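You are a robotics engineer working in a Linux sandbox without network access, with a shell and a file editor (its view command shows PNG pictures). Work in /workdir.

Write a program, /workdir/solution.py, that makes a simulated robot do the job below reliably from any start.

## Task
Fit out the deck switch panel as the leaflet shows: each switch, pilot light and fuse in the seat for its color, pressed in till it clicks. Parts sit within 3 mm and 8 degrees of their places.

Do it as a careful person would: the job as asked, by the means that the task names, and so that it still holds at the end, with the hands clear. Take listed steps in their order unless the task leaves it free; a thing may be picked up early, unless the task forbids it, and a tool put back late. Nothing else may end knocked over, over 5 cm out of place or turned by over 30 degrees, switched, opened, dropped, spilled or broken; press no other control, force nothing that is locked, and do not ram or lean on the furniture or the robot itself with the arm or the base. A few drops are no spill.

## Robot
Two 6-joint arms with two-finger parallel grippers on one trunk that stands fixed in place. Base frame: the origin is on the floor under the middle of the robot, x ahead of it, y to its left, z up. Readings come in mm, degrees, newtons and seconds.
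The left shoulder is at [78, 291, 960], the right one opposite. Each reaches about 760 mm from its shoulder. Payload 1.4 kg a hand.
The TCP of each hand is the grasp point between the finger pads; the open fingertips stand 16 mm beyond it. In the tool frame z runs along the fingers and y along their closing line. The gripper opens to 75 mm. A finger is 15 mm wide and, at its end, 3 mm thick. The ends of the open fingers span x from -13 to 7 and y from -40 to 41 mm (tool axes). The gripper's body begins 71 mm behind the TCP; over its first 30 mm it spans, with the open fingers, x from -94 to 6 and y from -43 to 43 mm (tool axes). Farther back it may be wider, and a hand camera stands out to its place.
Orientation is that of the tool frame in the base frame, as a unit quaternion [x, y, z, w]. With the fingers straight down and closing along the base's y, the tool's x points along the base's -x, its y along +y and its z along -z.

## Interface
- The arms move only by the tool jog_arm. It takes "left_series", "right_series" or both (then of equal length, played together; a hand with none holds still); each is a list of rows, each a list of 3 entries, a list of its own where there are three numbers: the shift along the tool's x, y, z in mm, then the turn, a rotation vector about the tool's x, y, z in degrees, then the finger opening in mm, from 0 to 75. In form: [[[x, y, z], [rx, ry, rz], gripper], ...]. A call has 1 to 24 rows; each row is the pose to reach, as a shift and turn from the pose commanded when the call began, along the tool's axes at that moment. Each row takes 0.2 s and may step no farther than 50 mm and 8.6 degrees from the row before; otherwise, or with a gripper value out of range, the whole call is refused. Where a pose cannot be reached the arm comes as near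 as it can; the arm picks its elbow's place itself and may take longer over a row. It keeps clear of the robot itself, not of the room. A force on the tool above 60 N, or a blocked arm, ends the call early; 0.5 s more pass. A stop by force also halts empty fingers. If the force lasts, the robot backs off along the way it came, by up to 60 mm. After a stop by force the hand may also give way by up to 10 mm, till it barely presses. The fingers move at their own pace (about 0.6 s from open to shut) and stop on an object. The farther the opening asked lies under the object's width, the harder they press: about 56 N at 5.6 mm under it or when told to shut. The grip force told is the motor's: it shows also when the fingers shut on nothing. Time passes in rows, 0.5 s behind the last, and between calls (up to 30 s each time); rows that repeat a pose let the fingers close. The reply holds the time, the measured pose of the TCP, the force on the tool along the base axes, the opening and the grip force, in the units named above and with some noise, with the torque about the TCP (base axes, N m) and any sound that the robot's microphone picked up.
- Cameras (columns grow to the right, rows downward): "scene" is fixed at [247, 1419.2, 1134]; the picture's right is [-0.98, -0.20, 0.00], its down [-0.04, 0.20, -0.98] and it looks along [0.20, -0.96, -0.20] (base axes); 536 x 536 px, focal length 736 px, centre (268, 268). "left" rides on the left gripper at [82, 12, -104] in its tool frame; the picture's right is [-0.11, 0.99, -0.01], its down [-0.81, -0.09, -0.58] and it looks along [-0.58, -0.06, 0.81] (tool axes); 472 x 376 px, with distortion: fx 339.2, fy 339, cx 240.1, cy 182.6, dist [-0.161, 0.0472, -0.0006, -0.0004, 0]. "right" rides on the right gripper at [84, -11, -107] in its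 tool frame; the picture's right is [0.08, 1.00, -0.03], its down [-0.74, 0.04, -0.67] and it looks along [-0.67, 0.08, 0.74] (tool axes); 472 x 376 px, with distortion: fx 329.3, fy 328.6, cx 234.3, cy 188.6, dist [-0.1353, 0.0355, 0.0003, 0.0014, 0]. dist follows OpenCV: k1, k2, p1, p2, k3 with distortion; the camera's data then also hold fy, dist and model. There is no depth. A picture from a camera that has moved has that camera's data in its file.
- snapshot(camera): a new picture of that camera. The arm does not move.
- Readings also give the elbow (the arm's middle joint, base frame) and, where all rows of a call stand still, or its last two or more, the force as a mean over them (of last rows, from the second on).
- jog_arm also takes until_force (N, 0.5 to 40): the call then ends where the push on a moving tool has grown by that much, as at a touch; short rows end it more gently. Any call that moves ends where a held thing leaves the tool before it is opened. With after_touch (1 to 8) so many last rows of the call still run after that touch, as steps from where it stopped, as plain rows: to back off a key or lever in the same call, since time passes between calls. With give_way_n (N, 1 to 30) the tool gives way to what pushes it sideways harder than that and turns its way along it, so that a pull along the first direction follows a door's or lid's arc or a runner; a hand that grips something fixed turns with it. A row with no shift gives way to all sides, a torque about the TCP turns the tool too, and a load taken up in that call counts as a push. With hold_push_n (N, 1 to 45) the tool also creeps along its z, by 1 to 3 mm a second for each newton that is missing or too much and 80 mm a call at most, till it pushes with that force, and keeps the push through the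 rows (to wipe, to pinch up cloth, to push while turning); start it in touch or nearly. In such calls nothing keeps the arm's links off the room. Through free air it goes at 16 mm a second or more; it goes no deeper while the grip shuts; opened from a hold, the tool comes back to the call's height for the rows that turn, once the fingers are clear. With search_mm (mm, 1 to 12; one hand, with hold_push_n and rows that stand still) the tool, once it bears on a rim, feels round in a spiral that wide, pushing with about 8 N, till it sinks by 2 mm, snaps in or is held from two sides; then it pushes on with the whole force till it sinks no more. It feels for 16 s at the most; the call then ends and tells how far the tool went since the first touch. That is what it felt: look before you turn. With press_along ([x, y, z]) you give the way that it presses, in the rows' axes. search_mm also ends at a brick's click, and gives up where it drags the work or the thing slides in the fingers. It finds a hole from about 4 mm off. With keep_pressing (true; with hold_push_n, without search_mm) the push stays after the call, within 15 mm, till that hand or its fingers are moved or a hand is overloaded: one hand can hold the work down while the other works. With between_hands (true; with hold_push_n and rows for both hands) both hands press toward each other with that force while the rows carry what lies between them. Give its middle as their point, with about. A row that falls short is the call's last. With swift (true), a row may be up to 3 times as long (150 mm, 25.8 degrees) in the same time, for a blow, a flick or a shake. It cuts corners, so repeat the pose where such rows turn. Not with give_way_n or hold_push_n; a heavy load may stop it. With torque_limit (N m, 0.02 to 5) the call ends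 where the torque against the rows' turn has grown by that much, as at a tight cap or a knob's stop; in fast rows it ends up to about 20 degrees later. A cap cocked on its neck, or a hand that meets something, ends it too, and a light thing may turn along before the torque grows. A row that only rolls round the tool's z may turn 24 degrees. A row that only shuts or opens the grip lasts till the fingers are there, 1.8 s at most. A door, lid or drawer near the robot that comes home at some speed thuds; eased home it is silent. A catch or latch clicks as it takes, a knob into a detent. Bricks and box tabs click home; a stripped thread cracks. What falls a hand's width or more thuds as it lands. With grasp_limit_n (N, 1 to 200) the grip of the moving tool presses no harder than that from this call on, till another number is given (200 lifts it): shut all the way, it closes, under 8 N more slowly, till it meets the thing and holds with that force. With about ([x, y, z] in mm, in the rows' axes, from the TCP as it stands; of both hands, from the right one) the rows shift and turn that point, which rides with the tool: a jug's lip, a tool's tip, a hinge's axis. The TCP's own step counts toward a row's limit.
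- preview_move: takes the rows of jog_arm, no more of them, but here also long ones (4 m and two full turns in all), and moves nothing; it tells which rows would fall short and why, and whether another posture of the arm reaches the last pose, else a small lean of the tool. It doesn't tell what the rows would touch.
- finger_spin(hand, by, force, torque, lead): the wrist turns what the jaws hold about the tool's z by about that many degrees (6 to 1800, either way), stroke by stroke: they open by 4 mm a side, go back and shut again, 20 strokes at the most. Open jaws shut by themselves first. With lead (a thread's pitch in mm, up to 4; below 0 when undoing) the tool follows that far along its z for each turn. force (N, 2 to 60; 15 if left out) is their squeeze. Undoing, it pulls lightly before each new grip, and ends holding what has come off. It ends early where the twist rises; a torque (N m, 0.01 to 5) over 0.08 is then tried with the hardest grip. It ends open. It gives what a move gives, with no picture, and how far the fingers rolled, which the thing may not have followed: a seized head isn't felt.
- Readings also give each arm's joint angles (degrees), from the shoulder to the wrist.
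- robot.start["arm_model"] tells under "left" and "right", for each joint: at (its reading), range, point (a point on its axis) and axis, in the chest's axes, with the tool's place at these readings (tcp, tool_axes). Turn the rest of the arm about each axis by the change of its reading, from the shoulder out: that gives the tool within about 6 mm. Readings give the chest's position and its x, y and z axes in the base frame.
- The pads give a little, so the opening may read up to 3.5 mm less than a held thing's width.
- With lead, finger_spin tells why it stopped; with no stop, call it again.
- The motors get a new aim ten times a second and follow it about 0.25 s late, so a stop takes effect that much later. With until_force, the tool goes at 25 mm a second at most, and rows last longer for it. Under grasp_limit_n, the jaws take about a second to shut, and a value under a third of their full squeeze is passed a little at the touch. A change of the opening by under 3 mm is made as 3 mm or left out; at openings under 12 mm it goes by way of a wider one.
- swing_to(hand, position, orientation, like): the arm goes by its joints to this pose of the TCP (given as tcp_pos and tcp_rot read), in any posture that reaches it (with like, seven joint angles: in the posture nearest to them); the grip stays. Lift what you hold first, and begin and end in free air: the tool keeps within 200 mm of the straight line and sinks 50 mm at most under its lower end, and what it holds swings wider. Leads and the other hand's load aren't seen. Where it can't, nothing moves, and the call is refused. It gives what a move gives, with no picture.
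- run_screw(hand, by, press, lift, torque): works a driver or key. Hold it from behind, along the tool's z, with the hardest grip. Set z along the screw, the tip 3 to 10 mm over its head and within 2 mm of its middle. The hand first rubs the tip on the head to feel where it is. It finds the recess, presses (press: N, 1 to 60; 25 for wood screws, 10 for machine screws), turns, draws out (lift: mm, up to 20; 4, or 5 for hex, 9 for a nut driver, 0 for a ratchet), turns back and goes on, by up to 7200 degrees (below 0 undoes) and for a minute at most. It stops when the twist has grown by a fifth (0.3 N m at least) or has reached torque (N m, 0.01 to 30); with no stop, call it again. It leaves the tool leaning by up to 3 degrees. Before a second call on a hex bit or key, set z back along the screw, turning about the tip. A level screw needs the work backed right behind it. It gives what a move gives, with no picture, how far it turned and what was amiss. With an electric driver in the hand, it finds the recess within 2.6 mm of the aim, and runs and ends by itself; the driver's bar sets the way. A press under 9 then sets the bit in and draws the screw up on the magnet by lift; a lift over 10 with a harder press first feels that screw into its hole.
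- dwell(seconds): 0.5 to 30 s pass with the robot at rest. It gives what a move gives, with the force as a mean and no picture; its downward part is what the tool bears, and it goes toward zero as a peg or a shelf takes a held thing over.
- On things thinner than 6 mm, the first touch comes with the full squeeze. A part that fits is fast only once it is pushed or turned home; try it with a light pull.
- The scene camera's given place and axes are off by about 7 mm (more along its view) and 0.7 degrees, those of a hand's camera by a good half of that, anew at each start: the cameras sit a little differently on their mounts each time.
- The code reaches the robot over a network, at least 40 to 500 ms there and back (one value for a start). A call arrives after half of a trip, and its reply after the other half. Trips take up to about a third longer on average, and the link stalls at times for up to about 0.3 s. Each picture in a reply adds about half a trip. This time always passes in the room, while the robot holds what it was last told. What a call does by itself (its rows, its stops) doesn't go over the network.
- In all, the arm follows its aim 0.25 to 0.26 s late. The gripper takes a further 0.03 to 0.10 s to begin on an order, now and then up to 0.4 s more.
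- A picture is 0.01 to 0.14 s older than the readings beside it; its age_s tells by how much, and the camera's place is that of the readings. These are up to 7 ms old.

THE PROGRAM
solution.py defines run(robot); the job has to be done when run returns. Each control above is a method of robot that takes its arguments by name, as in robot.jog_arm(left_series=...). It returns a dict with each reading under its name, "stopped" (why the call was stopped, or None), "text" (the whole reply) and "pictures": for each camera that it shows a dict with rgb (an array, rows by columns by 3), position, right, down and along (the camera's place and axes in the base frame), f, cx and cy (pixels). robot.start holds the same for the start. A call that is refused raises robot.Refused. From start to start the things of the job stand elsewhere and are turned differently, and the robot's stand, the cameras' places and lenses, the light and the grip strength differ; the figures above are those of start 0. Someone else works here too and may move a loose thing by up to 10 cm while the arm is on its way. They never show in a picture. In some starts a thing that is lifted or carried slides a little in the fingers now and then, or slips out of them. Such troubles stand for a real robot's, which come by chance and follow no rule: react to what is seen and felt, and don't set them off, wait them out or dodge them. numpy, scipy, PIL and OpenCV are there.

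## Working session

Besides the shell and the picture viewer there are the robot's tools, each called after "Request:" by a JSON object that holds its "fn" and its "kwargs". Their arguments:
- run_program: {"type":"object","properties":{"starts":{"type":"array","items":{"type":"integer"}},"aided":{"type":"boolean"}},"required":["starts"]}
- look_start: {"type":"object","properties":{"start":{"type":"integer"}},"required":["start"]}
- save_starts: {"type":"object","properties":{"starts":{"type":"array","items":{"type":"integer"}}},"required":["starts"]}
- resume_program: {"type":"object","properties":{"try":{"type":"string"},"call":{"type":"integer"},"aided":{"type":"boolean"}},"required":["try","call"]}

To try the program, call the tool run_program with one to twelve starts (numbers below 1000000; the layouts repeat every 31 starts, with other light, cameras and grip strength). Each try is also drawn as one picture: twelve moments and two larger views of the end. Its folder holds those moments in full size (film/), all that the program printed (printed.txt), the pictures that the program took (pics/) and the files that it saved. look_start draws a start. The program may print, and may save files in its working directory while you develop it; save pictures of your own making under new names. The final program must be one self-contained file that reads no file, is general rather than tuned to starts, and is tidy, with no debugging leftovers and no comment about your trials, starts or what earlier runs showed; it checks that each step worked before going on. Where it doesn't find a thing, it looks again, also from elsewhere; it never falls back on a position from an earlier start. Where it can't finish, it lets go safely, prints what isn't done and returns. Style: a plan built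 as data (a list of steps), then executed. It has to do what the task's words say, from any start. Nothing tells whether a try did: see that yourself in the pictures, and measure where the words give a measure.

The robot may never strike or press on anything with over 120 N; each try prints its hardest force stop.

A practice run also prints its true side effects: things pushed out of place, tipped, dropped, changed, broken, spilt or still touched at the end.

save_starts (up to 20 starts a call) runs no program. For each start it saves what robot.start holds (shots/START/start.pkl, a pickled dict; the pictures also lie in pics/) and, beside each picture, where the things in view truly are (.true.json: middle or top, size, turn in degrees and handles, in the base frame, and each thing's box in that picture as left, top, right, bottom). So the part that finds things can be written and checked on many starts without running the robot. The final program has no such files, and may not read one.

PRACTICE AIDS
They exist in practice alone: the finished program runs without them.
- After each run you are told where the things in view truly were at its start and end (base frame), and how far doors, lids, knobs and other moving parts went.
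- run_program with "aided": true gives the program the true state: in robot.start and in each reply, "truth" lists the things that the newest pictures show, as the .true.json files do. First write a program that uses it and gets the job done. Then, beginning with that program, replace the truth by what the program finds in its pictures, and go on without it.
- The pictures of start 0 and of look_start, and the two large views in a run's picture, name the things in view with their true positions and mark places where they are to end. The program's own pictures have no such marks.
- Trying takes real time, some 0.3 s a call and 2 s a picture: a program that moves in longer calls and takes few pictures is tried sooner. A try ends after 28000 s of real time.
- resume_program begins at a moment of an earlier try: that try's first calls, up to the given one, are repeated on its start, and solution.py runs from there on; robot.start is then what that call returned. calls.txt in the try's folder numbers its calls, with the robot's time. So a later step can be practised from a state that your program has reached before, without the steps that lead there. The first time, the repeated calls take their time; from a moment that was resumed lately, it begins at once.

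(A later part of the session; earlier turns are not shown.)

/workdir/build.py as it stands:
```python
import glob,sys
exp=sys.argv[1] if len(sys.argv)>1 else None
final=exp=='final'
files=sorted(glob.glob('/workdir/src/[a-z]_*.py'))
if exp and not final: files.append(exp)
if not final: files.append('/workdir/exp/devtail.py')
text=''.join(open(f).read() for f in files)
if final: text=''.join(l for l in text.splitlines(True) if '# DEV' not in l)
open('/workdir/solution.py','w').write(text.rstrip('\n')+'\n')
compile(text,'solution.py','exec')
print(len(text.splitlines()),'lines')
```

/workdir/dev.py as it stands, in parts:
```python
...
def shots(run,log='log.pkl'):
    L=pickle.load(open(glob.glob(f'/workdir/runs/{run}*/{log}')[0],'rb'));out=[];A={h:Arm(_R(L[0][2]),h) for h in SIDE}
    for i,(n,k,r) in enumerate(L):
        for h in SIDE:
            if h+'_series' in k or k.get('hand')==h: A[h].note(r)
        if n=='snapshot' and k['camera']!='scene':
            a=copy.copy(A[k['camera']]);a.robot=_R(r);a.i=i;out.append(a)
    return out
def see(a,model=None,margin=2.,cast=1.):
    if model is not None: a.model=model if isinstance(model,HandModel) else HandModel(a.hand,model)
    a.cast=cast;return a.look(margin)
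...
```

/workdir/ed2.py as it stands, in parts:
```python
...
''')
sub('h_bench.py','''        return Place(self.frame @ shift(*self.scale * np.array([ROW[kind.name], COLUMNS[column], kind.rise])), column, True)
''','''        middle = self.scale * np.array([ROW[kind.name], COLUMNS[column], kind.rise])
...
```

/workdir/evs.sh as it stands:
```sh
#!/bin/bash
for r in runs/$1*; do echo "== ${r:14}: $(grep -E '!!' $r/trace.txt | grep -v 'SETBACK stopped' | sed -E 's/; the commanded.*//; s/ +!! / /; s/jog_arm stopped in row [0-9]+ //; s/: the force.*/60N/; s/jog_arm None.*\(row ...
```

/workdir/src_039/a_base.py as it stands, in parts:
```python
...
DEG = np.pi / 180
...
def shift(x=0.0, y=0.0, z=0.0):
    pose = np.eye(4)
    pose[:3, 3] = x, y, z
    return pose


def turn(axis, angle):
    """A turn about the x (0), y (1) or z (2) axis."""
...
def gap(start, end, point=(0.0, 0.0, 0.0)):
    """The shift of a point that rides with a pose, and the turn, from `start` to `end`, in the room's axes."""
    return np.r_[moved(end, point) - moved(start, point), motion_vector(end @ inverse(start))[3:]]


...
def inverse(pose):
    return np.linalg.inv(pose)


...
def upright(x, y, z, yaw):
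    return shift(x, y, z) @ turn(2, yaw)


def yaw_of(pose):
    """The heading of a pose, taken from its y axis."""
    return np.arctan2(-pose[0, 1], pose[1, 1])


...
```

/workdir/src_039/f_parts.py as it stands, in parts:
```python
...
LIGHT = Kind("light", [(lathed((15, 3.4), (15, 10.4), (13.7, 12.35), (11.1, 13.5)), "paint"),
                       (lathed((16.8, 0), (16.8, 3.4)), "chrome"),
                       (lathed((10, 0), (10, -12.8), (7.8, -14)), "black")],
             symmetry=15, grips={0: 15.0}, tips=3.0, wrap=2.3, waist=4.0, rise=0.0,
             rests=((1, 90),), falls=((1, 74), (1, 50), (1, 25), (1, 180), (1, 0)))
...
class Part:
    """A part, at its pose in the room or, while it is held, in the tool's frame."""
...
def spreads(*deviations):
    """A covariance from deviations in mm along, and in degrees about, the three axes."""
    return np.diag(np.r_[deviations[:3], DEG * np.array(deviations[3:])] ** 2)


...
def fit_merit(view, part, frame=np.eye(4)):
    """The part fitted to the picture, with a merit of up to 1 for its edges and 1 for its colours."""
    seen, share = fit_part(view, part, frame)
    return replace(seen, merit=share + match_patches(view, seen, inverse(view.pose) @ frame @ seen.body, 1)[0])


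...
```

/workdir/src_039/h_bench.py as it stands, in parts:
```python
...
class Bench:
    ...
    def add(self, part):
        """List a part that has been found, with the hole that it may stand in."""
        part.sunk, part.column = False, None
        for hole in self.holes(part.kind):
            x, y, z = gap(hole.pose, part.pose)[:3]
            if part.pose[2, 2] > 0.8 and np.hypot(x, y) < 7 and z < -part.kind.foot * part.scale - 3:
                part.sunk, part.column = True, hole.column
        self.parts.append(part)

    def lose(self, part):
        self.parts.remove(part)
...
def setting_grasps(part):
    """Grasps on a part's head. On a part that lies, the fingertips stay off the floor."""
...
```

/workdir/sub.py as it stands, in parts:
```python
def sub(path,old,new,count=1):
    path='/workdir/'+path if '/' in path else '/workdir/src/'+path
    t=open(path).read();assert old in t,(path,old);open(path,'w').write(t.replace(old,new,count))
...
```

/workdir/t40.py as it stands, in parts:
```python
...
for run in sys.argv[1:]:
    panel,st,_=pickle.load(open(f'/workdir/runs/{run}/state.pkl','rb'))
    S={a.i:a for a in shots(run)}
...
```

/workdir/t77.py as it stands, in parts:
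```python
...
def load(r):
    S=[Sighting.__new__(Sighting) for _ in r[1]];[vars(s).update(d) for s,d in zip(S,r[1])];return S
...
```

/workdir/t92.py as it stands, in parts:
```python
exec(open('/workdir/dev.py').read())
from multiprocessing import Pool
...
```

```bash
cd /workdir && cat > ed3.py <<'E'
from sub import *
sub('h_bench.py','''        """List a part that has been found, with the hole that it may stand in."""''','''        """List a part that has been found, with the hole that it may stand in. Deep in a hole it can't be cocked."""''')
sub('h_bench.py','''                part.sunk, part.column = True, hole.column
''','''                part.sunk, part.column = True, hole.column
                if z < 4:
                    part.pose = upright(*part.head - part.scale * part.kind.head, yaw_of(part.pose))
''')
E
python ed3.py
cat > t94.py <<'E'
exec(open('/workdir/dev.py').read())
for run,col,lean,ids in (('037_start777777','yellow',28,(819,824,826)),('037_start54321','yellow',36,(722,726,728)),('035_start128','green',38,(672,677,679)),('037_start777777','red',26,range(878,890)),('037_start54321','red',32,range(785,797)),('039_start181','yellow',46,(552,557,559))):
    panel,st,_=pickle.load(open(f'runs/{run}/state.pkl','rb'));S={a.i:a for a in shots(run)}
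    for i in ids:
        if i not in S or S[i].opening>17: continue
        a=S[i];v=see(a,st[a.hand][0],2,st[a.hand][2]);p=Part(LIGHT,col,panel[4],np.eye(4))
        g=[g for g in setting_grasps(p) if g.lean==lean][0];h=replace(p,pose=inverse(g.pose),doubt=spreads(.8,.5,.8,.5,3,.5));o=[]
        for t in (-24,-16,-8,0,8,16,24):
            f=fit_merit(v,replace(h,pose=shift(*h.head)@turn(1,t*DEG)@shift(*-h.head)@h.pose),v.tool)
            o.append('%d>%.0f:%.2f'%(t,gap(h.pose,f.pose)[4]/DEG,f.merit))
        print(run[9:],i,*o)
E
python t94.py
```

```text
777777 819 -24>-24:0.83 -16>-16:0.95 -8>-8:1.01 0>8:1.33 8>12:1.67 16>16:1.67 24>18:1.65
777777 824 -24>-24:0.79 -16>-16:0.89 -8>-8:0.83 0>7:1.27 8>12:1.47 16>15:1.50 24>19:1.53
777777 826 -24>-24:0.95 -16>-16:0.95 -8>-7:0.89 0>3:1.14 8>12:1.52 16>19:1.34 24>26:1.47
54321 722 -24>-23:0.84 -16>-15:1.03 -8>-6:1.33 0>-2:1.38 8>6:1.34 16>15:1.42 24>19:1.45
54321 726 -24>-23:0.83 -16>-15:0.93 -8>-5:1.17 0>-2:1.15 8>9:1.37 16>16:1.51 24>21:1.27
54321 728 -24>-24:0.84 -16>-15:0.99 -8>-7:1.11 0>2:1.17 8>10:1.42 16>17:1.47 24>24:1.67
128 672 -24>-20:0.94 -16>-13:1.04 -8>-7:1.10 0>-2:1.14 8>5:1.16 16>16:1.11 24>24:0.98
128 677 -24>-20:0.90 -16>-13:1.03 -8>-6:1.24 0>-2:1.18 8>2:1.16 16>14:1.38 24>23:1.07
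128 679 -24>-22:0.82 -16>-12:1.06 -8>-6:1.32 0>-2:1.26 8>4:1.18 16>14:1.21 24>25:1.00
777777 879 -24>-24:0.85 -16>-16:0.90 -8>-8:0.83 0>-0:0.85 8>8:0.82 16>12:0.83 24>24:0.62
777777 881 -24>-24:1.11 -16>-15:1.16 -8>-0:1.62 0>1:1.60 8>2:1.61 16>12:1.10 24>23:1.02
777777 885 -24>-23:1.04 -16>-15:1.13 -8>-0:1.54 0>1:1.56 8>2:1.55 16>7:1.42 24>23:0.90
777777 887 -24>-24:0.91 -16>-15:1.00 -8>-1:1.51 0>1:1.54 8>3:1.53 16>10:1.22 24>23:1.08
54321 785 -24>-25:1.10 -16>-16:1.06 -8>-9:0.87 0>-1:1.03 8>9:0.84 16>17:0.76 24>24:0.74
54321 787 -24>-23:1.12 -16>-16:1.16 -8>-7:1.41 0>2:1.77 8>8:1.60 16>15:1.52 24>22:1.35
54321 791 -24>-23:1.12 -16>-15:1.22 -8>-10:1.24 0>-0:1.04 8>8:1.44 16>16:1.27 24>24:1.21
54321 793 -24>-24:0.99 -16>-16:1.11 -8>-6:1.19 0>2:1.51 8>9:1.35 16>16:1.27 24>22:1.27
181 552 -24>-24:1.10 -16>-8:1.47 -8>-4:1.57 0>-0:1.61 8>3:1.63 16>16:1.58 24>26:1.42
181 557 -24>-25:1.13 -16>-8:1.38 -8>-4:1.65 0>-1:1.73 8>3:1.60 16>17:1.55 24>25:1.45
181 559 -24>-21:1.16 -16>-9:1.38 -8>-3:1.61 0>0:1.69 8>3:1.64 16>16:1.29 24>25:1.30
```

```bash
cd /workdir && python build.py && df -h . | tail -1
```

```text
2146 lines
/dev/vda        252G   12G   70G  15% /
```

Request:
{"fn": "run_program", "kwargs": {"starts": [155,156,157,158,159,160,161,162,163,164,54321,777777]}}

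```text
start 155: the program ran to its end; ended at 1695 s after 985 calls; force stops 0; side effects: none; picture: runs/040_start155/film.png
truly, at the start (base frame, mm): rocker switch middle [506.0, 458.0, 762.0], turned -120.0 degrees; pilot light middle [389.0, -318.0, 764.0], turned 148.0 degrees; fuse middle [498.0, -135.0, 769.0], turned 100.0 degrees; rocker switch middle [540.0, 400.0, 762.0], turned 75.0 degrees; pilot light middle [375.0, -238.0, 764.0], turned 132.0 degrees; fuse middle [557.0, -125.0, 769.0], turned -76.0 degrees; rocker switch middle [377.0, 490.0, 762.0], turned -101.0 degrees; pilot light middle [447.0, -307.0, 764.0], turned -94.0 degrees; fuse middle [570.0, -204.0, 769.0], turned -80.0 degrees; rocker switch middle [357.0, 418.0, 762.0], turned -106.0 degrees; pilot light middle [419.0, -149.0, 764.0], turned -66.0 degrees; fuse middle [512.0, -214.0, 769.0], turned -80.0 degrees; rocker switch middle [509.0, 539.0, 762.0], turned 86.0 degrees; pilot light middle [433.0, -228.0, 764.0], turned -104.0 degrees; fuse middle [526.0, -293.0, 769.0], turned 100.0 degrees; rocker switch middle [423.0, 328.0, 762.0], turned -73.0 degrees
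truly, at the end (base frame, mm): rocker switch middle [483.0, 191.0, 791.0], turned -84.0 degrees; pilot light middle [527.0, 247.0, 792.0], turned -143.0 degrees; fuse middle [570.0, 251.0, 802.0], turned 96.0 degrees; rocker switch middle [478.0, 241.0, 791.0], turned 96.0 degrees; pilot light middle [532.0, 196.0, 792.0], turned 180.0 degrees; fuse middle [575.0, 201.0, 802.0], turned -84.0 degrees; rocker switch middle [488.0, 141.0, 791.0], turned -84.0 degrees; pilot light middle [537.0, 146.0, 792.0], turned -39.0 degrees; fuse middle [580.0, 151.0, 802.0], turned -84.0 degrees; rocker switch middle [504.0, -10.0, 791.0], turned -84.0 degrees; pilot light middle [553.0, -5.0, 792.0], turned -61.0 degrees; fuse middle [585.0, 101.0, 802.0], turned -84.0 degrees; rocker switch middle [499.0, 41.0, 791.0], turned 96.0 degrees; pilot light middle [548.0, 46.0, 792.0], turned -83.0 degrees; fuse middle [591.0, 50.0, 802.0], turned 96.0 degrees; rocker switch middle [493.0, 91.0, 791.0], turned -84.0 degrees
real 1603 s cpu 71

start 156: the program ran to its end; ended at 1632 s after 851 calls; force stops 0; side effects: none; picture: runs/040_start156/film.png
truly, at the start (base frame, mm): rocker switch middle [558.0, 408.0, 764.0], turned 82.0 degrees; pilot light middle [426.0, -321.0, 766.0], turned -133.0 degrees; fuse middle [575.0, -155.0, 770.0], turned -81.0 degrees; rocker switch middle [400.0, 300.0, 764.0], turned -93.0 degrees; pilot light middle [477.0, -313.0, 766.0], turned -121.0 degrees; fuse middle [586.0, -224.0, 770.0], turned 99.0 degrees; rocker switch middle [491.0, 363.0, 764.0], turned 95.0 degrees; pilot light middle [455.0, -174.0, 766.0], turned -21.0 degrees; fuse middle [535.0, -232.0, 770.0], turned 99.0 degrees; rocker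 switch middle [338.0, 310.0, 764.0], turned -51.0 degrees; pilot light middle [415.0, -252.0, 766.0], turned 140.0 degrees; fuse middle [546.0, -302.0, 770.0], turned -81.0 degrees; rocker switch middle [361.0, 202.0, 764.0], turned -114.0 degrees; pilot light middle [404.0, -182.0, 766.0], turned 34.0 degrees; fuse middle [597.0, -294.0, 770.0], turned -81.0 degrees; rocker switch middle [382.0, 461.0, 764.0], turned -108.0 degrees
truly, at the end (base frame, mm): rocker switch middle [504.0, 126.0, 789.0], turned 90.0 degrees; pilot light middle [547.0, 82.0, 791.0], turned -87.0 degrees; fuse middle [585.0, 170.0, 799.0], turned -90.0 degrees; rocker switch middle [505.0, 170.0, 789.0], turned -90.0 degrees; pilot light middle [546.0, -7.0, 791.0], turned -102.0 degrees; fuse middle [585.0, 126.0, 799.0], turned 90.0 degrees; rocker switch middle [503.0, -6.0, 789.0], turned 90.0 degrees; pilot light middle [548.0, 170.0, 791.0], turned 9.0 degrees; fuse middle [585.0, 81.0, 800.0], turned 90.0 degrees; rocker switch middle [504.0, 38.0, 789.0], turned -90.0 degrees; pilot light middle [547.0, 38.0, 791.0], turned 144.0 degrees; fuse middle [584.0, 37.0, 800.0], turned -90.0 degrees; rocker switch middle [504.0, 82.0, 789.0], turned -90.0 degrees; pilot light middle [547.0, 126.0, 791.0], turned 70.0 degrees; fuse middle [584.0, -51.0, 800.0], turned -90.0 degrees; rocker switch middle [503.0, -50.0, 789.0], turned -90.0 degrees
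real 1489 s cpu 62

start 157: the program ran to its end; ended at 1703 s after 941 calls; force stops 0; side effects: none; picture: runs/040_start157/film.png
truly, at the start (base frame, mm): rocker switch middle [415.0, 288.0, 762.0], turned -64.0 degrees; pilot light middle [456.0, -217.0, 764.0], turned 17.0 degrees; fuse middle [574.0, -133.0, 768.0], turned 96.0 degrees; rocker switch middle [340.0, 400.0, 762.0], turned 132.0 degrees; pilot light middle [402.0, -223.0, 764.0], turned -10.0 degrees; fuse middle [521.0, -138.0, 768.0], turned -84.0 degrees; rocker switch middle [499.0, 516.0, 762.0], turned 62.0 degrees; pilot light middle [410.0, -295.0, 764.0], turned -64.0 degrees; fuse middle [588.0, -277.0, 768.0], turned 96.0 degrees; rocker switch middle [444.0, 453.0, 762.0], turned -106.0 degrees; pilot light middle [395.0, -150.0, 764.0], turned -97.0 degrees; fuse middle [528.0, -210.0, 768.0], turned 96.0 degrees; rocker switch middle [553.0, 434.0, 762.0], turned -75.0 degrees; pilot light middle [463.0, -290.0, 764.0], turned -125.0 degrees; fuse middle [581.0, -205.0, 768.0], turned -84.0 degrees; rocker switch middle [487.0, 291.0, 762.0], turned -116.0 degrees
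truly, at the end (base frame, mm): rocker switch middle [518.0, 167.0, 788.0], turned -85.0 degrees; pilot light middle [558.0, 217.0, 790.0], turned 77.0 degrees; fuse middle [597.0, 219.0, 799.0], turned 95.0 degrees; rocker switch middle [514.0, 213.0, 788.0], turned 95.0 degrees; pilot light middle [562.0, 171.0, 790.0], turned 50.0 degrees; fuse middle [601.0, 175.0, 799.0], turned -85.0 degrees; rocker switch middle [529.0, 31.0, 788.0], turned 95.0 degrees; pilot light middle [566.0, 126.0, 790.0], turned -18.0 degrees; fuse middle [605.0, 129.0, 799.0], turned 95.0 degrees; rocker switch middle [533.0, -14.0, 788.0], turned -85.0 degrees; pilot light middle [570.0, 80.0, 790.0], turned -71.0 degrees; fuse middle [608.0, 83.0, 799.0], turned 95.0 degrees; rocker switch middle [522.0, 122.0, 788.0], turned -85.0 degrees; pilot light middle [573.0, 35.0, 790.0], turned -88.0 degrees; fuse middle [616.0, -7.0, 799.0], turned -85.0 degrees; rocker switch middle [525.0, 77.0, 788.0], turned -85.0 degrees
real 1609 s cpu 67

start 158: the program ran to its end; ended at 1868 s after 971 calls; force stops 0; side effects: none; picture: runs/040_start158/film.png
truly, at the start (base frame, mm): rocker switch middle [644.0, 423.0, 759.0], turned -89.0 degrees; pilot light middle [352.0, -343.0, 761.0], turned 148.0 degrees; fuse middle [558.0, -290.0, 766.0], turned 82.0 degrees; pilot light middle [421.0, -271.0, 761.0], turned 171.0 degrees; fuse middle [569.0, -211.0, 766.0], turned 86.0 degrees; rocker switch middle [368.0, 316.0, 759.0], turned -135.0 degrees; pilot light middle [373.0, -184.0, 761.0], turned -83.0 degrees; fuse middle [511.0, -203.0, 766.0], turned 81.0 degrees; rocker switch middle [518.0, 467.0, 759.0], turned 69.0 degrees; pilot light middle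 [362.0, -263.0, 761.0], turned 67.0 degrees; fuse middle [489.0, -361.0, 766.0], turned 82.0 degrees; rocker switch middle [365.0, 248.0, 759.0], turned -99.0 degrees; pilot light middle [410.0, -351.0, 761.0], turned -139.0 degrees; fuse middle [500.0, -282.0, 766.0], turned 82.0 degrees; rocker switch middle [501.0, 322.0, 759.0], turned -108.0 degrees; pilot light middle [432.0, -192.0, 761.0], turned -62.0 degrees
truly, at the end (base frame, mm): rocker switch middle [519.0, 140.0, 788.0], turned -93.0 degrees; pilot light middle [566.0, 87.0, 789.0], turned -129.0 degrees; fuse middle [614.0, 185.0, 799.0], turned 87.0 degrees; rocker switch middle [522.0, 190.0, 788.0], turned 87.0 degrees; pilot light middle [568.0, 138.0, 789.0], turned -147.0 degrees; fuse middle [611.0, 136.0, 799.0], turned 87.0 degrees; rocker switch middle [512.0, -10.0, 788.0], turned -93.0 degrees; pilot light middle [571.0, 188.0, 789.0], turned -40.0 degrees; fuse middle [609.0, 85.0, 799.0], turned 87.0 degrees; rocker switch middle [509.0, -61.0, 788.0], turned 87.0 degrees; pilot light middle [563.0, 37.0, 789.0], turned 80.0 degrees; fuse middle [606.0, 36.0, 799.0], turned 87.0 degrees; rocker switch middle [517.0, 90.0, 788.0], turned -93.0 degrees; pilot light middle [561.0, -13.0, 789.0], turned -93.0 degrees; fuse middle [604.0, -15.0, 799.0], turned 87.0 degrees; rocker switch middle [514.0, 40.0, 788.0], turned -93.0 degrees
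real 1730 s cpu 71

start 159: the program ran to its end; ended at 1574 s after 881 calls; force stops 0; side effects: none; picture: runs/040_start159/film.png
truly, at the start (base frame, mm): rocker switch middle [669.0, 288.0, 760.0], turned 76.0 degrees; pilot light middle [450.0, -181.0, 763.0], turned -13.0 degrees; fuse middle [572.0, -247.0, 767.0], turned -115.0 degrees; rocker switch middle [412.0, 264.0, 760.0], turned -145.0 degrees; pilot light middle [374.0, -321.0, 763.0], turned 10.0 degrees; fuse middle [585.0, -345.0, 767.0], turned 61.0 degrees; rocker switch middle [456.0, 387.0, 760.0], turned 66.0 degrees; pilot light middle [464.0, -279.0, 763.0], turned 61.0 degrees; fuse middle [623.0, -275.0, 767.0], turned 65.0 degrees; rocker switch middle [475.0, 446.0, 760.0], turned 94.0 degrees; pilot light middle [412.0, -251.0, 763.0], turned -114.0 degrees; fuse middle [495.0, -387.0, 767.0], turned -119.0 degrees; rocker switch middle [622.0, 362.0, 760.0], turned 74.0 degrees; pilot light middle [502.0, -209.0, 763.0], turned 38.0 degrees; fuse middle [534.0, -317.0, 767.0], turned 65.0 degrees; rocker switch middle [599.0, 469.0, 760.0], turned -81.0 degrees
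truly, at the end (base frame, mm): rocker switch middle [541.0, 117.0, 789.0], turned 85.0 degrees; pilot light middle [593.0, 163.0, 791.0], turned 3.0 degrees; fuse middle [636.0, 160.0, 801.0], turned -95.0 degrees; rocker switch middle [545.0, 167.0, 789.0], turned -95.0 degrees; pilot light middle [577.0, -36.0, 791.0], turned 25.0 degrees; fuse middle [631.0, 110.0, 801.0], turned 85.0 degrees; rocker switch middle [536.0, 68.0, 789.0], turned 85.0 degrees; pilot light middle [585.0, 63.0, 791.0], turned 99.0 degrees; fuse middle [627.0, 60.0, 801.0], turned 85.0 degrees; rocker switch middle [532.0, 18.0, 789.0], turned 85.0 degrees; pilot light middle [581.0, 14.0, 791.0], turned -82.0 degrees; fuse middle [623.0, 10.0, 801.0], turned -95.0 degrees; rocker switch middle [528.0, -32.0, 789.0], turned 85.0 degrees; pilot light middle [589.0, 113.0, 791.0], turned 61.0 degrees; fuse middle [615.0, -90.0, 801.0], turned 85.0 degrees; rocker switch middle [524.0, -82.0, 789.0], turned -95.0 degrees
real 1490 s cpu 73

start 160: the program ran to its end; ended at 1807 s after 900 calls; force stops 0; side effects: none; picture: runs/040_start160/film.png
truly, at the start (base frame, mm): rocker switch middle [335.0, 312.0, 760.0], turned 57.0 degrees; pilot light middle [423.0, -326.0, 762.0], turned -153.0 degrees; fuse middle [539.0, -176.0, 766.0], turned -60.0 degrees; rocker switch middle [353.0, 151.0, 760.0], turned 80.0 degrees; pilot light middle [387.0, -264.0, 762.0], turned 177.0 degrees; fuse middle [611.0, -299.0, 766.0], turned 120.0 degrees; rocker switch middle [497.0, 363.0, 760.0], turned -115.0 degrees; pilot light middle [432.0, -238.0, 762.0], turned 0.0 degrees; fuse middle [530.0, -264.0, 766.0], turned -60.0 degrees; rocker switch middle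 [584.0, 391.0, 760.0], turned -68.0 degrees; pilot light middle [504.0, -361.0, 762.0], turned -34.0 degrees; fuse middle [566.0, -325.0, 766.0], turned 120.0 degrees; rocker switch middle [606.0, 305.0, 760.0], turned -95.0 degrees; pilot light middle [468.0, -299.0, 762.0], turned -17.0 degrees; fuse middle [494.0, -202.0, 766.0], turned 120.0 degrees; rocker switch middle [596.0, 468.0, 760.0], turned -117.0 degrees
truly, at the end (base frame, mm): rocker switch middle [507.0, 124.0, 786.0], turned 90.0 degrees; pilot light middle [551.0, 79.0, 787.0], turned -97.0 degrees; fuse middle [589.0, 168.0, 796.0], turned -90.0 degrees; rocker switch middle [507.0, 168.0, 786.0], turned 90.0 degrees; pilot light middle [551.0, 123.0, 787.0], turned -148.0 degrees; fuse middle [589.0, 123.0, 796.0], turned 90.0 degrees; rocker switch middle [507.0, 79.0, 786.0], turned -90.0 degrees; pilot light middle [551.0, 168.0, 787.0], turned 35.0 degrees; fuse middle [589.0, 78.0, 796.0], turned -90.0 degrees; rocker switch middle [507.0, 34.0, 786.0], turned -90.0 degrees; pilot light middle [550.0, -56.0, 787.0], turned 11.0 degrees; fuse middle [589.0, 33.0, 796.0], turned 90.0 degrees; rocker switch middle [507.0, -11.0, 786.0], turned -90.0 degrees; pilot light middle [551.0, -11.0, 787.0], turned 14.0 degrees; fuse middle [589.0, -11.0, 796.0], turned 90.0 degrees; rocker switch middle [507.0, -55.0, 786.0], turned -90.0 degrees
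real 1656 s cpu 67

start 161: the program ran to its end; ended at 1761 s after 997 calls; force stops 1, the hardest at 60 N; side effects: none; picture: runs/040_start161/film.png
truly, at the start (base frame, mm): rocker switch middle [430.0, 489.0, 755.0], turned 75.0 degrees; pilot light middle [407.0, -265.0, 757.0], turned 1.0 degrees; fuse middle [572.0, -169.0, 761.0], turned 100.0 degrees; rocker switch middle [349.0, 457.0, 755.0], turned -93.0 degrees; pilot light middle [469.0, -328.0, 757.0], turned 52.0 degrees; fuse middle [582.0, -240.0, 761.0], turned 98.0 degrees; rocker switch middle [526.0, 389.0, 755.0], turned 88.0 degrees; pilot light middle [459.0, -257.0, 757.0], turned 180.0 degrees; fuse middle [540.0, -318.0, 761.0], turned 98.0 degrees; rocker switch middle [423.0, 417.0, 755.0], turned -73.0 degrees; pilot light middle [448.0, -186.0, 757.0], turned -70.0 degrees; fuse middle [530.0, -247.0, 761.0], turned 98.0 degrees; rocker switch middle [518.0, 333.0, 755.0], turned -94.0 degrees; pilot light middle [417.0, -336.0, 757.0], turned -167.0 degrees; fuse middle [519.0, -176.0, 761.0], turned 98.0 degrees; rocker switch middle [452.0, 326.0, 755.0], turned -140.0 degrees
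truly, at the end (base frame, mm): rocker switch middle [499.0, 167.0, 781.0], turned 92.0 degrees; pilot light middle [542.0, 213.0, 782.0], turned 48.0 degrees; fuse middle [580.0, 215.0, 791.0], turned 92.0 degrees; pilot light middle [547.0, 34.0, 782.0], turned 85.0 degrees; fuse middle [582.0, 169.0, 791.0], turned 92.0 degrees; rocker switch middle [503.0, 32.0, 781.0], turned 92.0 degrees; pilot light middle [545.0, 124.0, 782.0], turned -144.0 degrees; fuse middle [583.0, 125.0, 791.0], turned 92.0 degrees; rocker switch middle [502.0, 77.0, 781.0], turned -88.0 degrees; pilot light middle [548.0, -11.0, 782.0], turned -61.0 degrees; fuse middle [584.0, 80.0, 791.0], turned 92.0 degrees; rocker switch middle [501.0, 122.0, 781.0], turned -89.0 degrees; pilot light middle [543.0, 169.0, 782.0], turned -120.0 degrees; fuse middle [585.0, 35.0, 791.0], turned 92.0 degrees; rocker switch middle [504.0, -12.0, 781.0], turned -89.0 degrees; pilot light middle [546.0, 79.0, 782.0], turned -86.0 degrees
real 1677 s cpu 116

start 162: the program ran to its end; ended at 1646 s after 928 calls; force stops 0; side effects: none; picture: runs/040_start162/film.png
truly, at the start (base frame, mm): rocker switch middle [407.0, 316.0, 757.0], turned -147.0 degrees; pilot light middle [357.0, -355.0, 759.0], turned -37.0 degrees; fuse middle [536.0, -207.0, 763.0], turned 91.0 degrees; rocker switch middle [589.0, 249.0, 757.0], turned 103.0 degrees; pilot light middle [356.0, -209.0, 759.0], turned 71.0 degrees; fuse middle [484.0, -354.0, 763.0], turned -89.0 degrees; rocker switch middle [474.0, 407.0, 757.0], turned -116.0 degrees; pilot light middle [410.0, -282.0, 759.0], turned 37.0 degrees; fuse middle [537.0, -281.0, 763.0], turned -89.0 degrees; rocker switch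 middle [379.0, 231.0, 757.0], turned -67.0 degrees; pilot light middle [356.0, -282.0, 759.0], turned 167.0 degrees; fuse middle [483.0, -281.0, 763.0], turned -89.0 degrees; rocker switch middle [497.0, 248.0, 757.0], turned -61.0 degrees; pilot light middle [409.0, -209.0, 759.0], turned -171.0 degrees; fuse middle [482.0, -208.0, 763.0], turned 91.0 degrees; rocker switch middle [609.0, 334.0, 757.0], turned 82.0 degrees
truly, at the end (base frame, mm): rocker switch middle [516.0, 105.0, 783.0], turned -96.0 degrees; pilot light middle [556.0, 55.0, 785.0], turned 17.0 degrees; fuse middle [605.0, 142.0, 794.0], turned 84.0 degrees; rocker switch middle [521.0, 151.0, 783.0], turned 84.0 degrees; pilot light middle [561.0, 100.0, 785.0], turned 109.0 degrees; fuse middle [600.0, 96.0, 794.0], turned -96.0 degrees; rocker switch middle [501.0, -31.0, 783.0], turned -96.0 degrees; pilot light middle [566.0, 146.0, 785.0], turned 84.0 degrees; fuse middle [595.0, 50.0, 794.0], turned -96.0 degrees; rocker switch middle [506.0, 14.0, 783.0], turned -96.0 degrees; pilot light middle [551.0, 9.0, 785.0], turned -167.0 degrees; fuse middle [590.0, 5.0, 794.0], turned -96.0 degrees; rocker switch middle [511.0, 60.0, 783.0], turned -96.0 degrees; pilot light middle [546.0, -36.0, 785.0], turned -164.0 degrees; fuse middle [585.0, -40.0, 794.0], turned 84.0 degrees; rocker switch middle [497.0, -77.0, 783.0], turned 84.0 degrees
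real 1582 s cpu 67

start 163: the program ran to its end; ended at 1915 s after 976 calls; force stops 0; side effects: none; picture: runs/040_start163/film.png
truly, at the start (base frame, mm): rocker switch middle [497.0, 521.0, 751.0], turned 62.0 degrees; pilot light middle [493.0, -173.0, 753.0], turned 32.0 degrees; fuse middle [700.0, -278.0, 757.0], turned 106.0 degrees; rocker switch middle [403.0, 482.0, 751.0], turned -80.0 degrees; pilot light middle [524.0, -316.0, 753.0], turned 81.0 degrees; fuse middle [632.0, -218.0, 757.0], turned -82.0 degrees; rocker switch middle [483.0, 318.0, 751.0], turned 127.0 degrees; pilot light middle [561.0, -233.0, 753.0], turned -163.0 degrees; fuse middle [670.0, -135.0, 757.0], turned 102.0 degrees; rocker switch middle [348.0, 269.0, 751.0], turned -71.0 degrees; pilot light middle [508.0, -245.0, 753.0], turned 68.0 degrees; fuse middle [685.0, -207.0, 757.0], turned -78.0 degrees; rocker switch middle [336.0, 210.0, 751.0], turned -77.0 degrees; pilot light middle [545.0, -162.0, 753.0], turned 67.0 degrees; fuse middle [617.0, -146.0, 757.0], turned -81.0 degrees; rocker switch middle [528.0, 465.0, 751.0], turned -105.0 degrees
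truly, at the end (base frame, mm): pilot light middle [554.0, 228.0, 779.0], turned 68.0 degrees; fuse middle [593.0, 231.0, 788.0], turned 94.0 degrees; pilot light middle [567.0, 45.0, 779.0], turned 114.0 degrees; fuse middle [597.0, 185.0, 788.0], turned -86.0 degrees; rocker switch middle [522.0, 42.0, 777.0], turned 94.0 degrees; pilot light middle [561.0, 137.0, 779.0], turned -154.0 degrees; fuse middle [600.0, 140.0, 788.0], turned 94.0 degrees; rocker switch middle [519.0, 88.0, 777.0], turned -86.0 degrees; pilot light middle [564.0, 91.0, 779.0], turned 93.0 degrees; fuse middle [603.0, 93.0, 788.0], turned -86.0 degrees; rocker switch middle [516.0, 133.0, 777.0], turned -86.0 degrees; fuse middle [606.0, 47.0, 788.0], turned -86.0 degrees; rocker switch middle [525.0, -4.0, 777.0], turned -86.0 degrees; pilot light middle [570.0, -1.0, 779.0], turned 139.0 degrees; fuse middle [609.0, 2.0, 788.0], turned -86.0 degrees; parts block middle [589.0, -228.0, 744.0], turned -78.0 degrees
real 1772 s cpu 67

start 164: the program ran to its end; ended at 2037 s after 997 calls; force stops 0; side effects: none; picture: runs/040_start164/film.png
truly, at the start (base frame, mm): rocker switch middle [671.0, 309.0, 749.0], turned -57.0 degrees; pilot light middle [397.0, -254.0, 751.0], turned 73.0 degrees; fuse middle [582.0, -253.0, 755.0], turned 90.0 degrees; rocker switch middle [365.0, 314.0, 749.0], turned -78.0 degrees; pilot light middle [397.0, -329.0, 751.0], turned 37.0 degrees; fuse middle [527.0, -328.0, 755.0], turned -90.0 degrees; rocker switch middle [342.0, 441.0, 749.0], turned -125.0 degrees; pilot light middle [452.0, -329.0, 751.0], turned 76.0 degrees; fuse middle [527.0, -178.0, 755.0], turned -90.0 degrees; rocker switch middle [583.0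, 391.0, 749.0], turned 91.0 degrees; pilot light middle [452.0, -253.0, 751.0], turned 131.0 degrees; fuse middle [582.0, -328.0, 755.0], turned 90.0 degrees; rocker switch middle [473.0, 329.0, 749.0], turned -54.0 degrees; pilot light middle [451.0, -178.0, 751.0], turned -63.0 degrees; fuse middle [527.0, -253.0, 755.0], turned -93.0 degrees; rocker switch middle [534.0, 488.0, 749.0], turned 115.0 degrees
truly, at the end (base frame, mm): rocker switch middle [515.0, 175.0, 776.0], turned -85.0 degrees; pilot light middle [557.0, 226.0, 778.0], turned 121.0 degrees; fuse middle [597.0, 229.0, 787.0], turned 95.0 degrees; rocker switch middle [511.0, 222.0, 776.0], turned -85.0 degrees; pilot light middle [574.0, 38.0, 778.0], turned 82.0 degrees; fuse middle [601.0, 182.0, 787.0], turned -85.0 degrees; rocker switch middle [528.0, 34.0, 776.0], turned -85.0 degrees; pilot light middle [565.0, 132.0, 778.0], turned 98.0 degrees; fuse middle [606.0, 135.0, 787.0], turned -85.0 degrees; rocker switch middle [532.0, -13.0, 776.0], turned 95.0 degrees; pilot light middle [578.0, -9.0, 778.0], turned 159.0 degrees; fuse middle [610.0, 88.0, 787.0], turned 95.0 degrees; rocker switch middle [519.0, 128.0, 776.0], turned -85.0 degrees; pilot light middle [561.0, 179.0, 778.0], turned -28.0 degrees; fuse middle [614.0, 41.0, 787.0], turned -85.0 degrees; rocker switch middle [524.0, 81.0, 776.0], turned 95.0 degrees
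real 1879 s cpu 111

start 54321: the program ran to its end; ended at 2111 s after 1171 calls; force stops 2, the hardest at 60 N; side effects: none; picture: runs/040_start54321/film.png
truly, at the start (base frame, mm): rocker switch middle [671.0, 309.0, 749.0], turned -57.0 degrees; pilot light middle [397.0, -254.0, 751.0], turned 73.0 degrees; fuse middle [582.0, -253.0, 755.0], turned 90.0 degrees; rocker switch middle [365.0, 314.0, 749.0], turned -78.0 degrees; pilot light middle [397.0, -329.0, 751.0], turned 37.0 degrees; fuse middle [527.0, -328.0, 755.0], turned -90.0 degrees; rocker switch middle [342.0, 441.0, 749.0], turned -125.0 degrees; pilot light middle [452.0, -329.0, 751.0], turned 76.0 degrees; fuse middle [527.0, -178.0, 755.0], turned -90.0 degrees; rocker switch middle [583.0, 391.0, 749.0], turned 91.0 degrees; pilot light middle [452.0, -253.0, 751.0], turned 131.0 degrees; fuse middle [582.0, -328.0, 755.0], turned 90.0 degrees; rocker switch middle [473.0, 329.0, 749.0], turned -54.0 degrees; pilot light middle [451.0, -178.0, 751.0], turned -63.0 degrees; fuse middle [527.0, -253.0, 755.0], turned -93.0 degrees; rocker switch middle [534.0, 488.0, 749.0], turned 115.0 degrees
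truly, at the end (base frame, mm): rocker switch middle [515.0, 175.0, 776.0], turned -85.0 degrees; pilot light middle [557.0, 226.0, 778.0], turned 121.0 degrees; fuse middle [597.0, 230.0, 787.0], turned 95.0 degrees; rocker switch middle [511.0, 222.0, 776.0], turned -85.0 degrees; pilot light middle [574.0, 38.0, 778.0], turned 91.0 degrees; fuse middle [601.0, 182.0, 787.0], turned -85.0 degrees; rocker switch middle [528.0, 34.0, 776.0], turned -85.0 degrees; pilot light middle [565.0, 132.0, 778.0], turned 118.0 degrees; fuse middle [606.0, 135.0, 787.0], turned -85.0 degrees; rocker switch middle [524.0, 81.0, 776.0], turned 95.0 degrees; pilot light middle [578.0, -9.0, 778.0], turned 154.0 degrees; fuse middle [610.0, 88.0, 787.0], turned 95.0 degrees; rocker switch middle [519.0, 128.0, 776.0], turned -85.0 degrees; pilot light middle [561.0, 179.0, 778.0], turned -21.0 degrees; fuse middle [614.0, 41.0, 787.0], turned -85.0 degrees; rocker switch middle [532.0, -13.0, 776.0], turned -85.0 degrees
real 2052 s cpu 210

start 777777: the program ran to its end; ended at 1959 s after 990 calls; force stops 0; side effects: none; picture: runs/040_start777777/film.png
truly, at the start (base frame, mm): rocker switch middle [473.0, 264.0, 761.0], turned -83.0 degrees; pilot light middle [382.0, -242.0, 763.0], turned 39.0 degrees; fuse middle [500.0, -402.0, 768.0], turned -94.0 degrees; rocker switch middle [504.0, 434.0, 761.0], turned -116.0 degrees; pilot light middle [370.0, -392.0, 763.0], turned -130.0 degrees; fuse middle [511.0, -252.0, 768.0], turned -94.0 degrees; rocker switch middle [538.0, 376.0, 761.0], turned 101.0 degrees; pilot light middle [376.0, -317.0, 763.0], turned 121.0 degrees; fuse middle [505.0, -327.0, 768.0], turned -96.0 degrees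; rocker switch middle [629.0, 418.0, 761.0], turned 65.0 degrees; pilot light middle [436.0, -246.0, 763.0], turned -25.0 degrees; fuse middle [560.0, -331.0, 768.0], turned -94.0 degrees; rocker switch middle [565.0, 295.0, 761.0], turned 77.0 degrees; pilot light middle [425.0, -396.0, 763.0], turned -163.0 degrees; fuse middle [554.0, -406.0, 768.0], turned -94.0 degrees; rocker switch middle [375.0, 211.0, 761.0], turned 58.0 degrees
truly, at the end (base frame, mm): rocker switch middle [542.0, 162.0, 788.0], turned -94.0 degrees; pilot light middle [588.0, 159.0, 790.0], turned 81.0 degrees; fuse middle [628.0, 157.0, 799.0], turned -94.0 degrees; rocker switch middle [539.0, 115.0, 788.0], turned -94.0 degrees; pilot light middle [576.0, -29.0, 790.0], turned -90.0 degrees; fuse middle [625.0, 109.0, 799.0], turned -94.0 degrees; rocker switch middle [536.0, 68.0, 788.0], turned 86.0 degrees; pilot light middle [582.0, 65.0, 790.0], turned 152.0 degrees; fuse middle [622.0, 63.0, 799.0], turned -94.0 degrees; rocker switch middle [527.0, -73.0, 788.0], turned 86.0 degrees; pilot light middle [573.0, -76.0, 790.0], turned -23.0 degrees; fuse middle [619.0, 16.0, 799.0], turned -94.0 degrees; rocker switch middle [530.0, -26.0, 788.0], turned 86.0 degrees; pilot light middle [585.0, 112.0, 790.0], turned -119.0 degrees; fuse middle [616.0, -32.0, 799.0], turned -94.0 degrees; rocker switch middle [533.0, 21.0, 788.0], turned 86.0 degrees
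real 1834 s cpu 71
```

```bash
cd /workdir; ./evs.sh 040 60 30; cat runs/040_*/printed.txt | grep -v ^real; for d in runs/040_*; do echo -n "${d:14}: snaps $(python - <<E
import pickle
L=pickle.load(open('$d/log.pkl','rb'));print(sum('snap' in r.get('text','').partition('heard:')[2].partition('\n')[0] for n,k,r in L))
E
) "; grep -hE "fingers [01]" $d/trace.txt | cut -c5- | tr '\n' ' '; echo; done
```

```text
== 155: #742 RIM|#755 RIM|
== 156: 
== 157: 
== 158: #573 the arm cannot press so hard in this posture|
== 159: 
== 160: 
== 161: #670 (right hand)60N|
== 162: 
== 163: 
== 164: #290 (right hand): the held thing left the tool|
== 54321: #151 RIM|#354 (left hand)60N|#429 RIM|#512 RIM|#591 SLID 3.4 [1.14, 1.75, 1.76, 1.64, 1.15]|#658 (left hand)60N|#871 SLID 6.0 [1.54, 1.66, 1.81, 1.94, 1.16]|#926 (left hand): the held thing left the tool|#988 (left hand): the held thing left the tool|#1017 (left hand): the held thing left the tool|#1061 SLID 6.0 [1.1, 1.38, 1.72, 1.74, 1.9, 1.77, 1.69, 1.49|
== 777777: #242 RIM|#411 RIM|
155: snaps 18 fingers 1.00 [ 0.1  0.1 -0.3] 19 fingers 1.00 [-0.4  1.2 -0.6] 19 
156: snaps 18 fingers 0.99 [ 0.2  0.2 -0.3] 19 fingers 1.00 [-0.1 -0.3  0.5] 19 
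157: snaps 18 fingers 1.00 [ 0.1 -0.4  0.2] 19 fingers 0.98 [-0.7 -0.7  0.5] 19 
158: snaps 18 fingers 1.00 [-0.  -0.5  0.8] 19 fingers 1.00 [-0.4  0.1 -0.3] 19 
159: snaps 18 fingers 1.00 [ 0.2 -0.5  0.3] 19 fingers 1.00 [-0.3 -1.   0.1] 19 
160: snaps 18 fingers 1.00 [ 0.1 -0.7  0.2] 19 fingers 0.99 [-0.4  0.2 -0.2] 19 
161: snaps 18 fingers 1.00 [ 0.2  0.3 -0.6] 19 fingers 1.00 [-0.2 -0.2 -0. ] 19 
162: snaps 18 fingers 1.00 [ 0.1  0.2 -0.2] 19 fingers 0.98 [-0.2  0.8 -0.5] 19 
163: snaps 18 fingers 1.00 [ 0.1  0.5 -0.2] 19 fingers 0.98 [-0.8  0.4 -0.4] 19 
164: snaps 18 fingers 0.99 [-0.1  0.   0.1] 19 fingers 0.98 [-0.7  0.2  0.2] 19 
54321: snaps 18 fingers 1.00 [-0.1  0.   0.1] 19 fingers 1.00 [-0.3  0.6  0.6] 19 
777777: snaps 18 fingers 1.00 [ 0.   0.  -0.1] 19 fingers 1.00 [-0.2  0.2 -0.5] 19 
```

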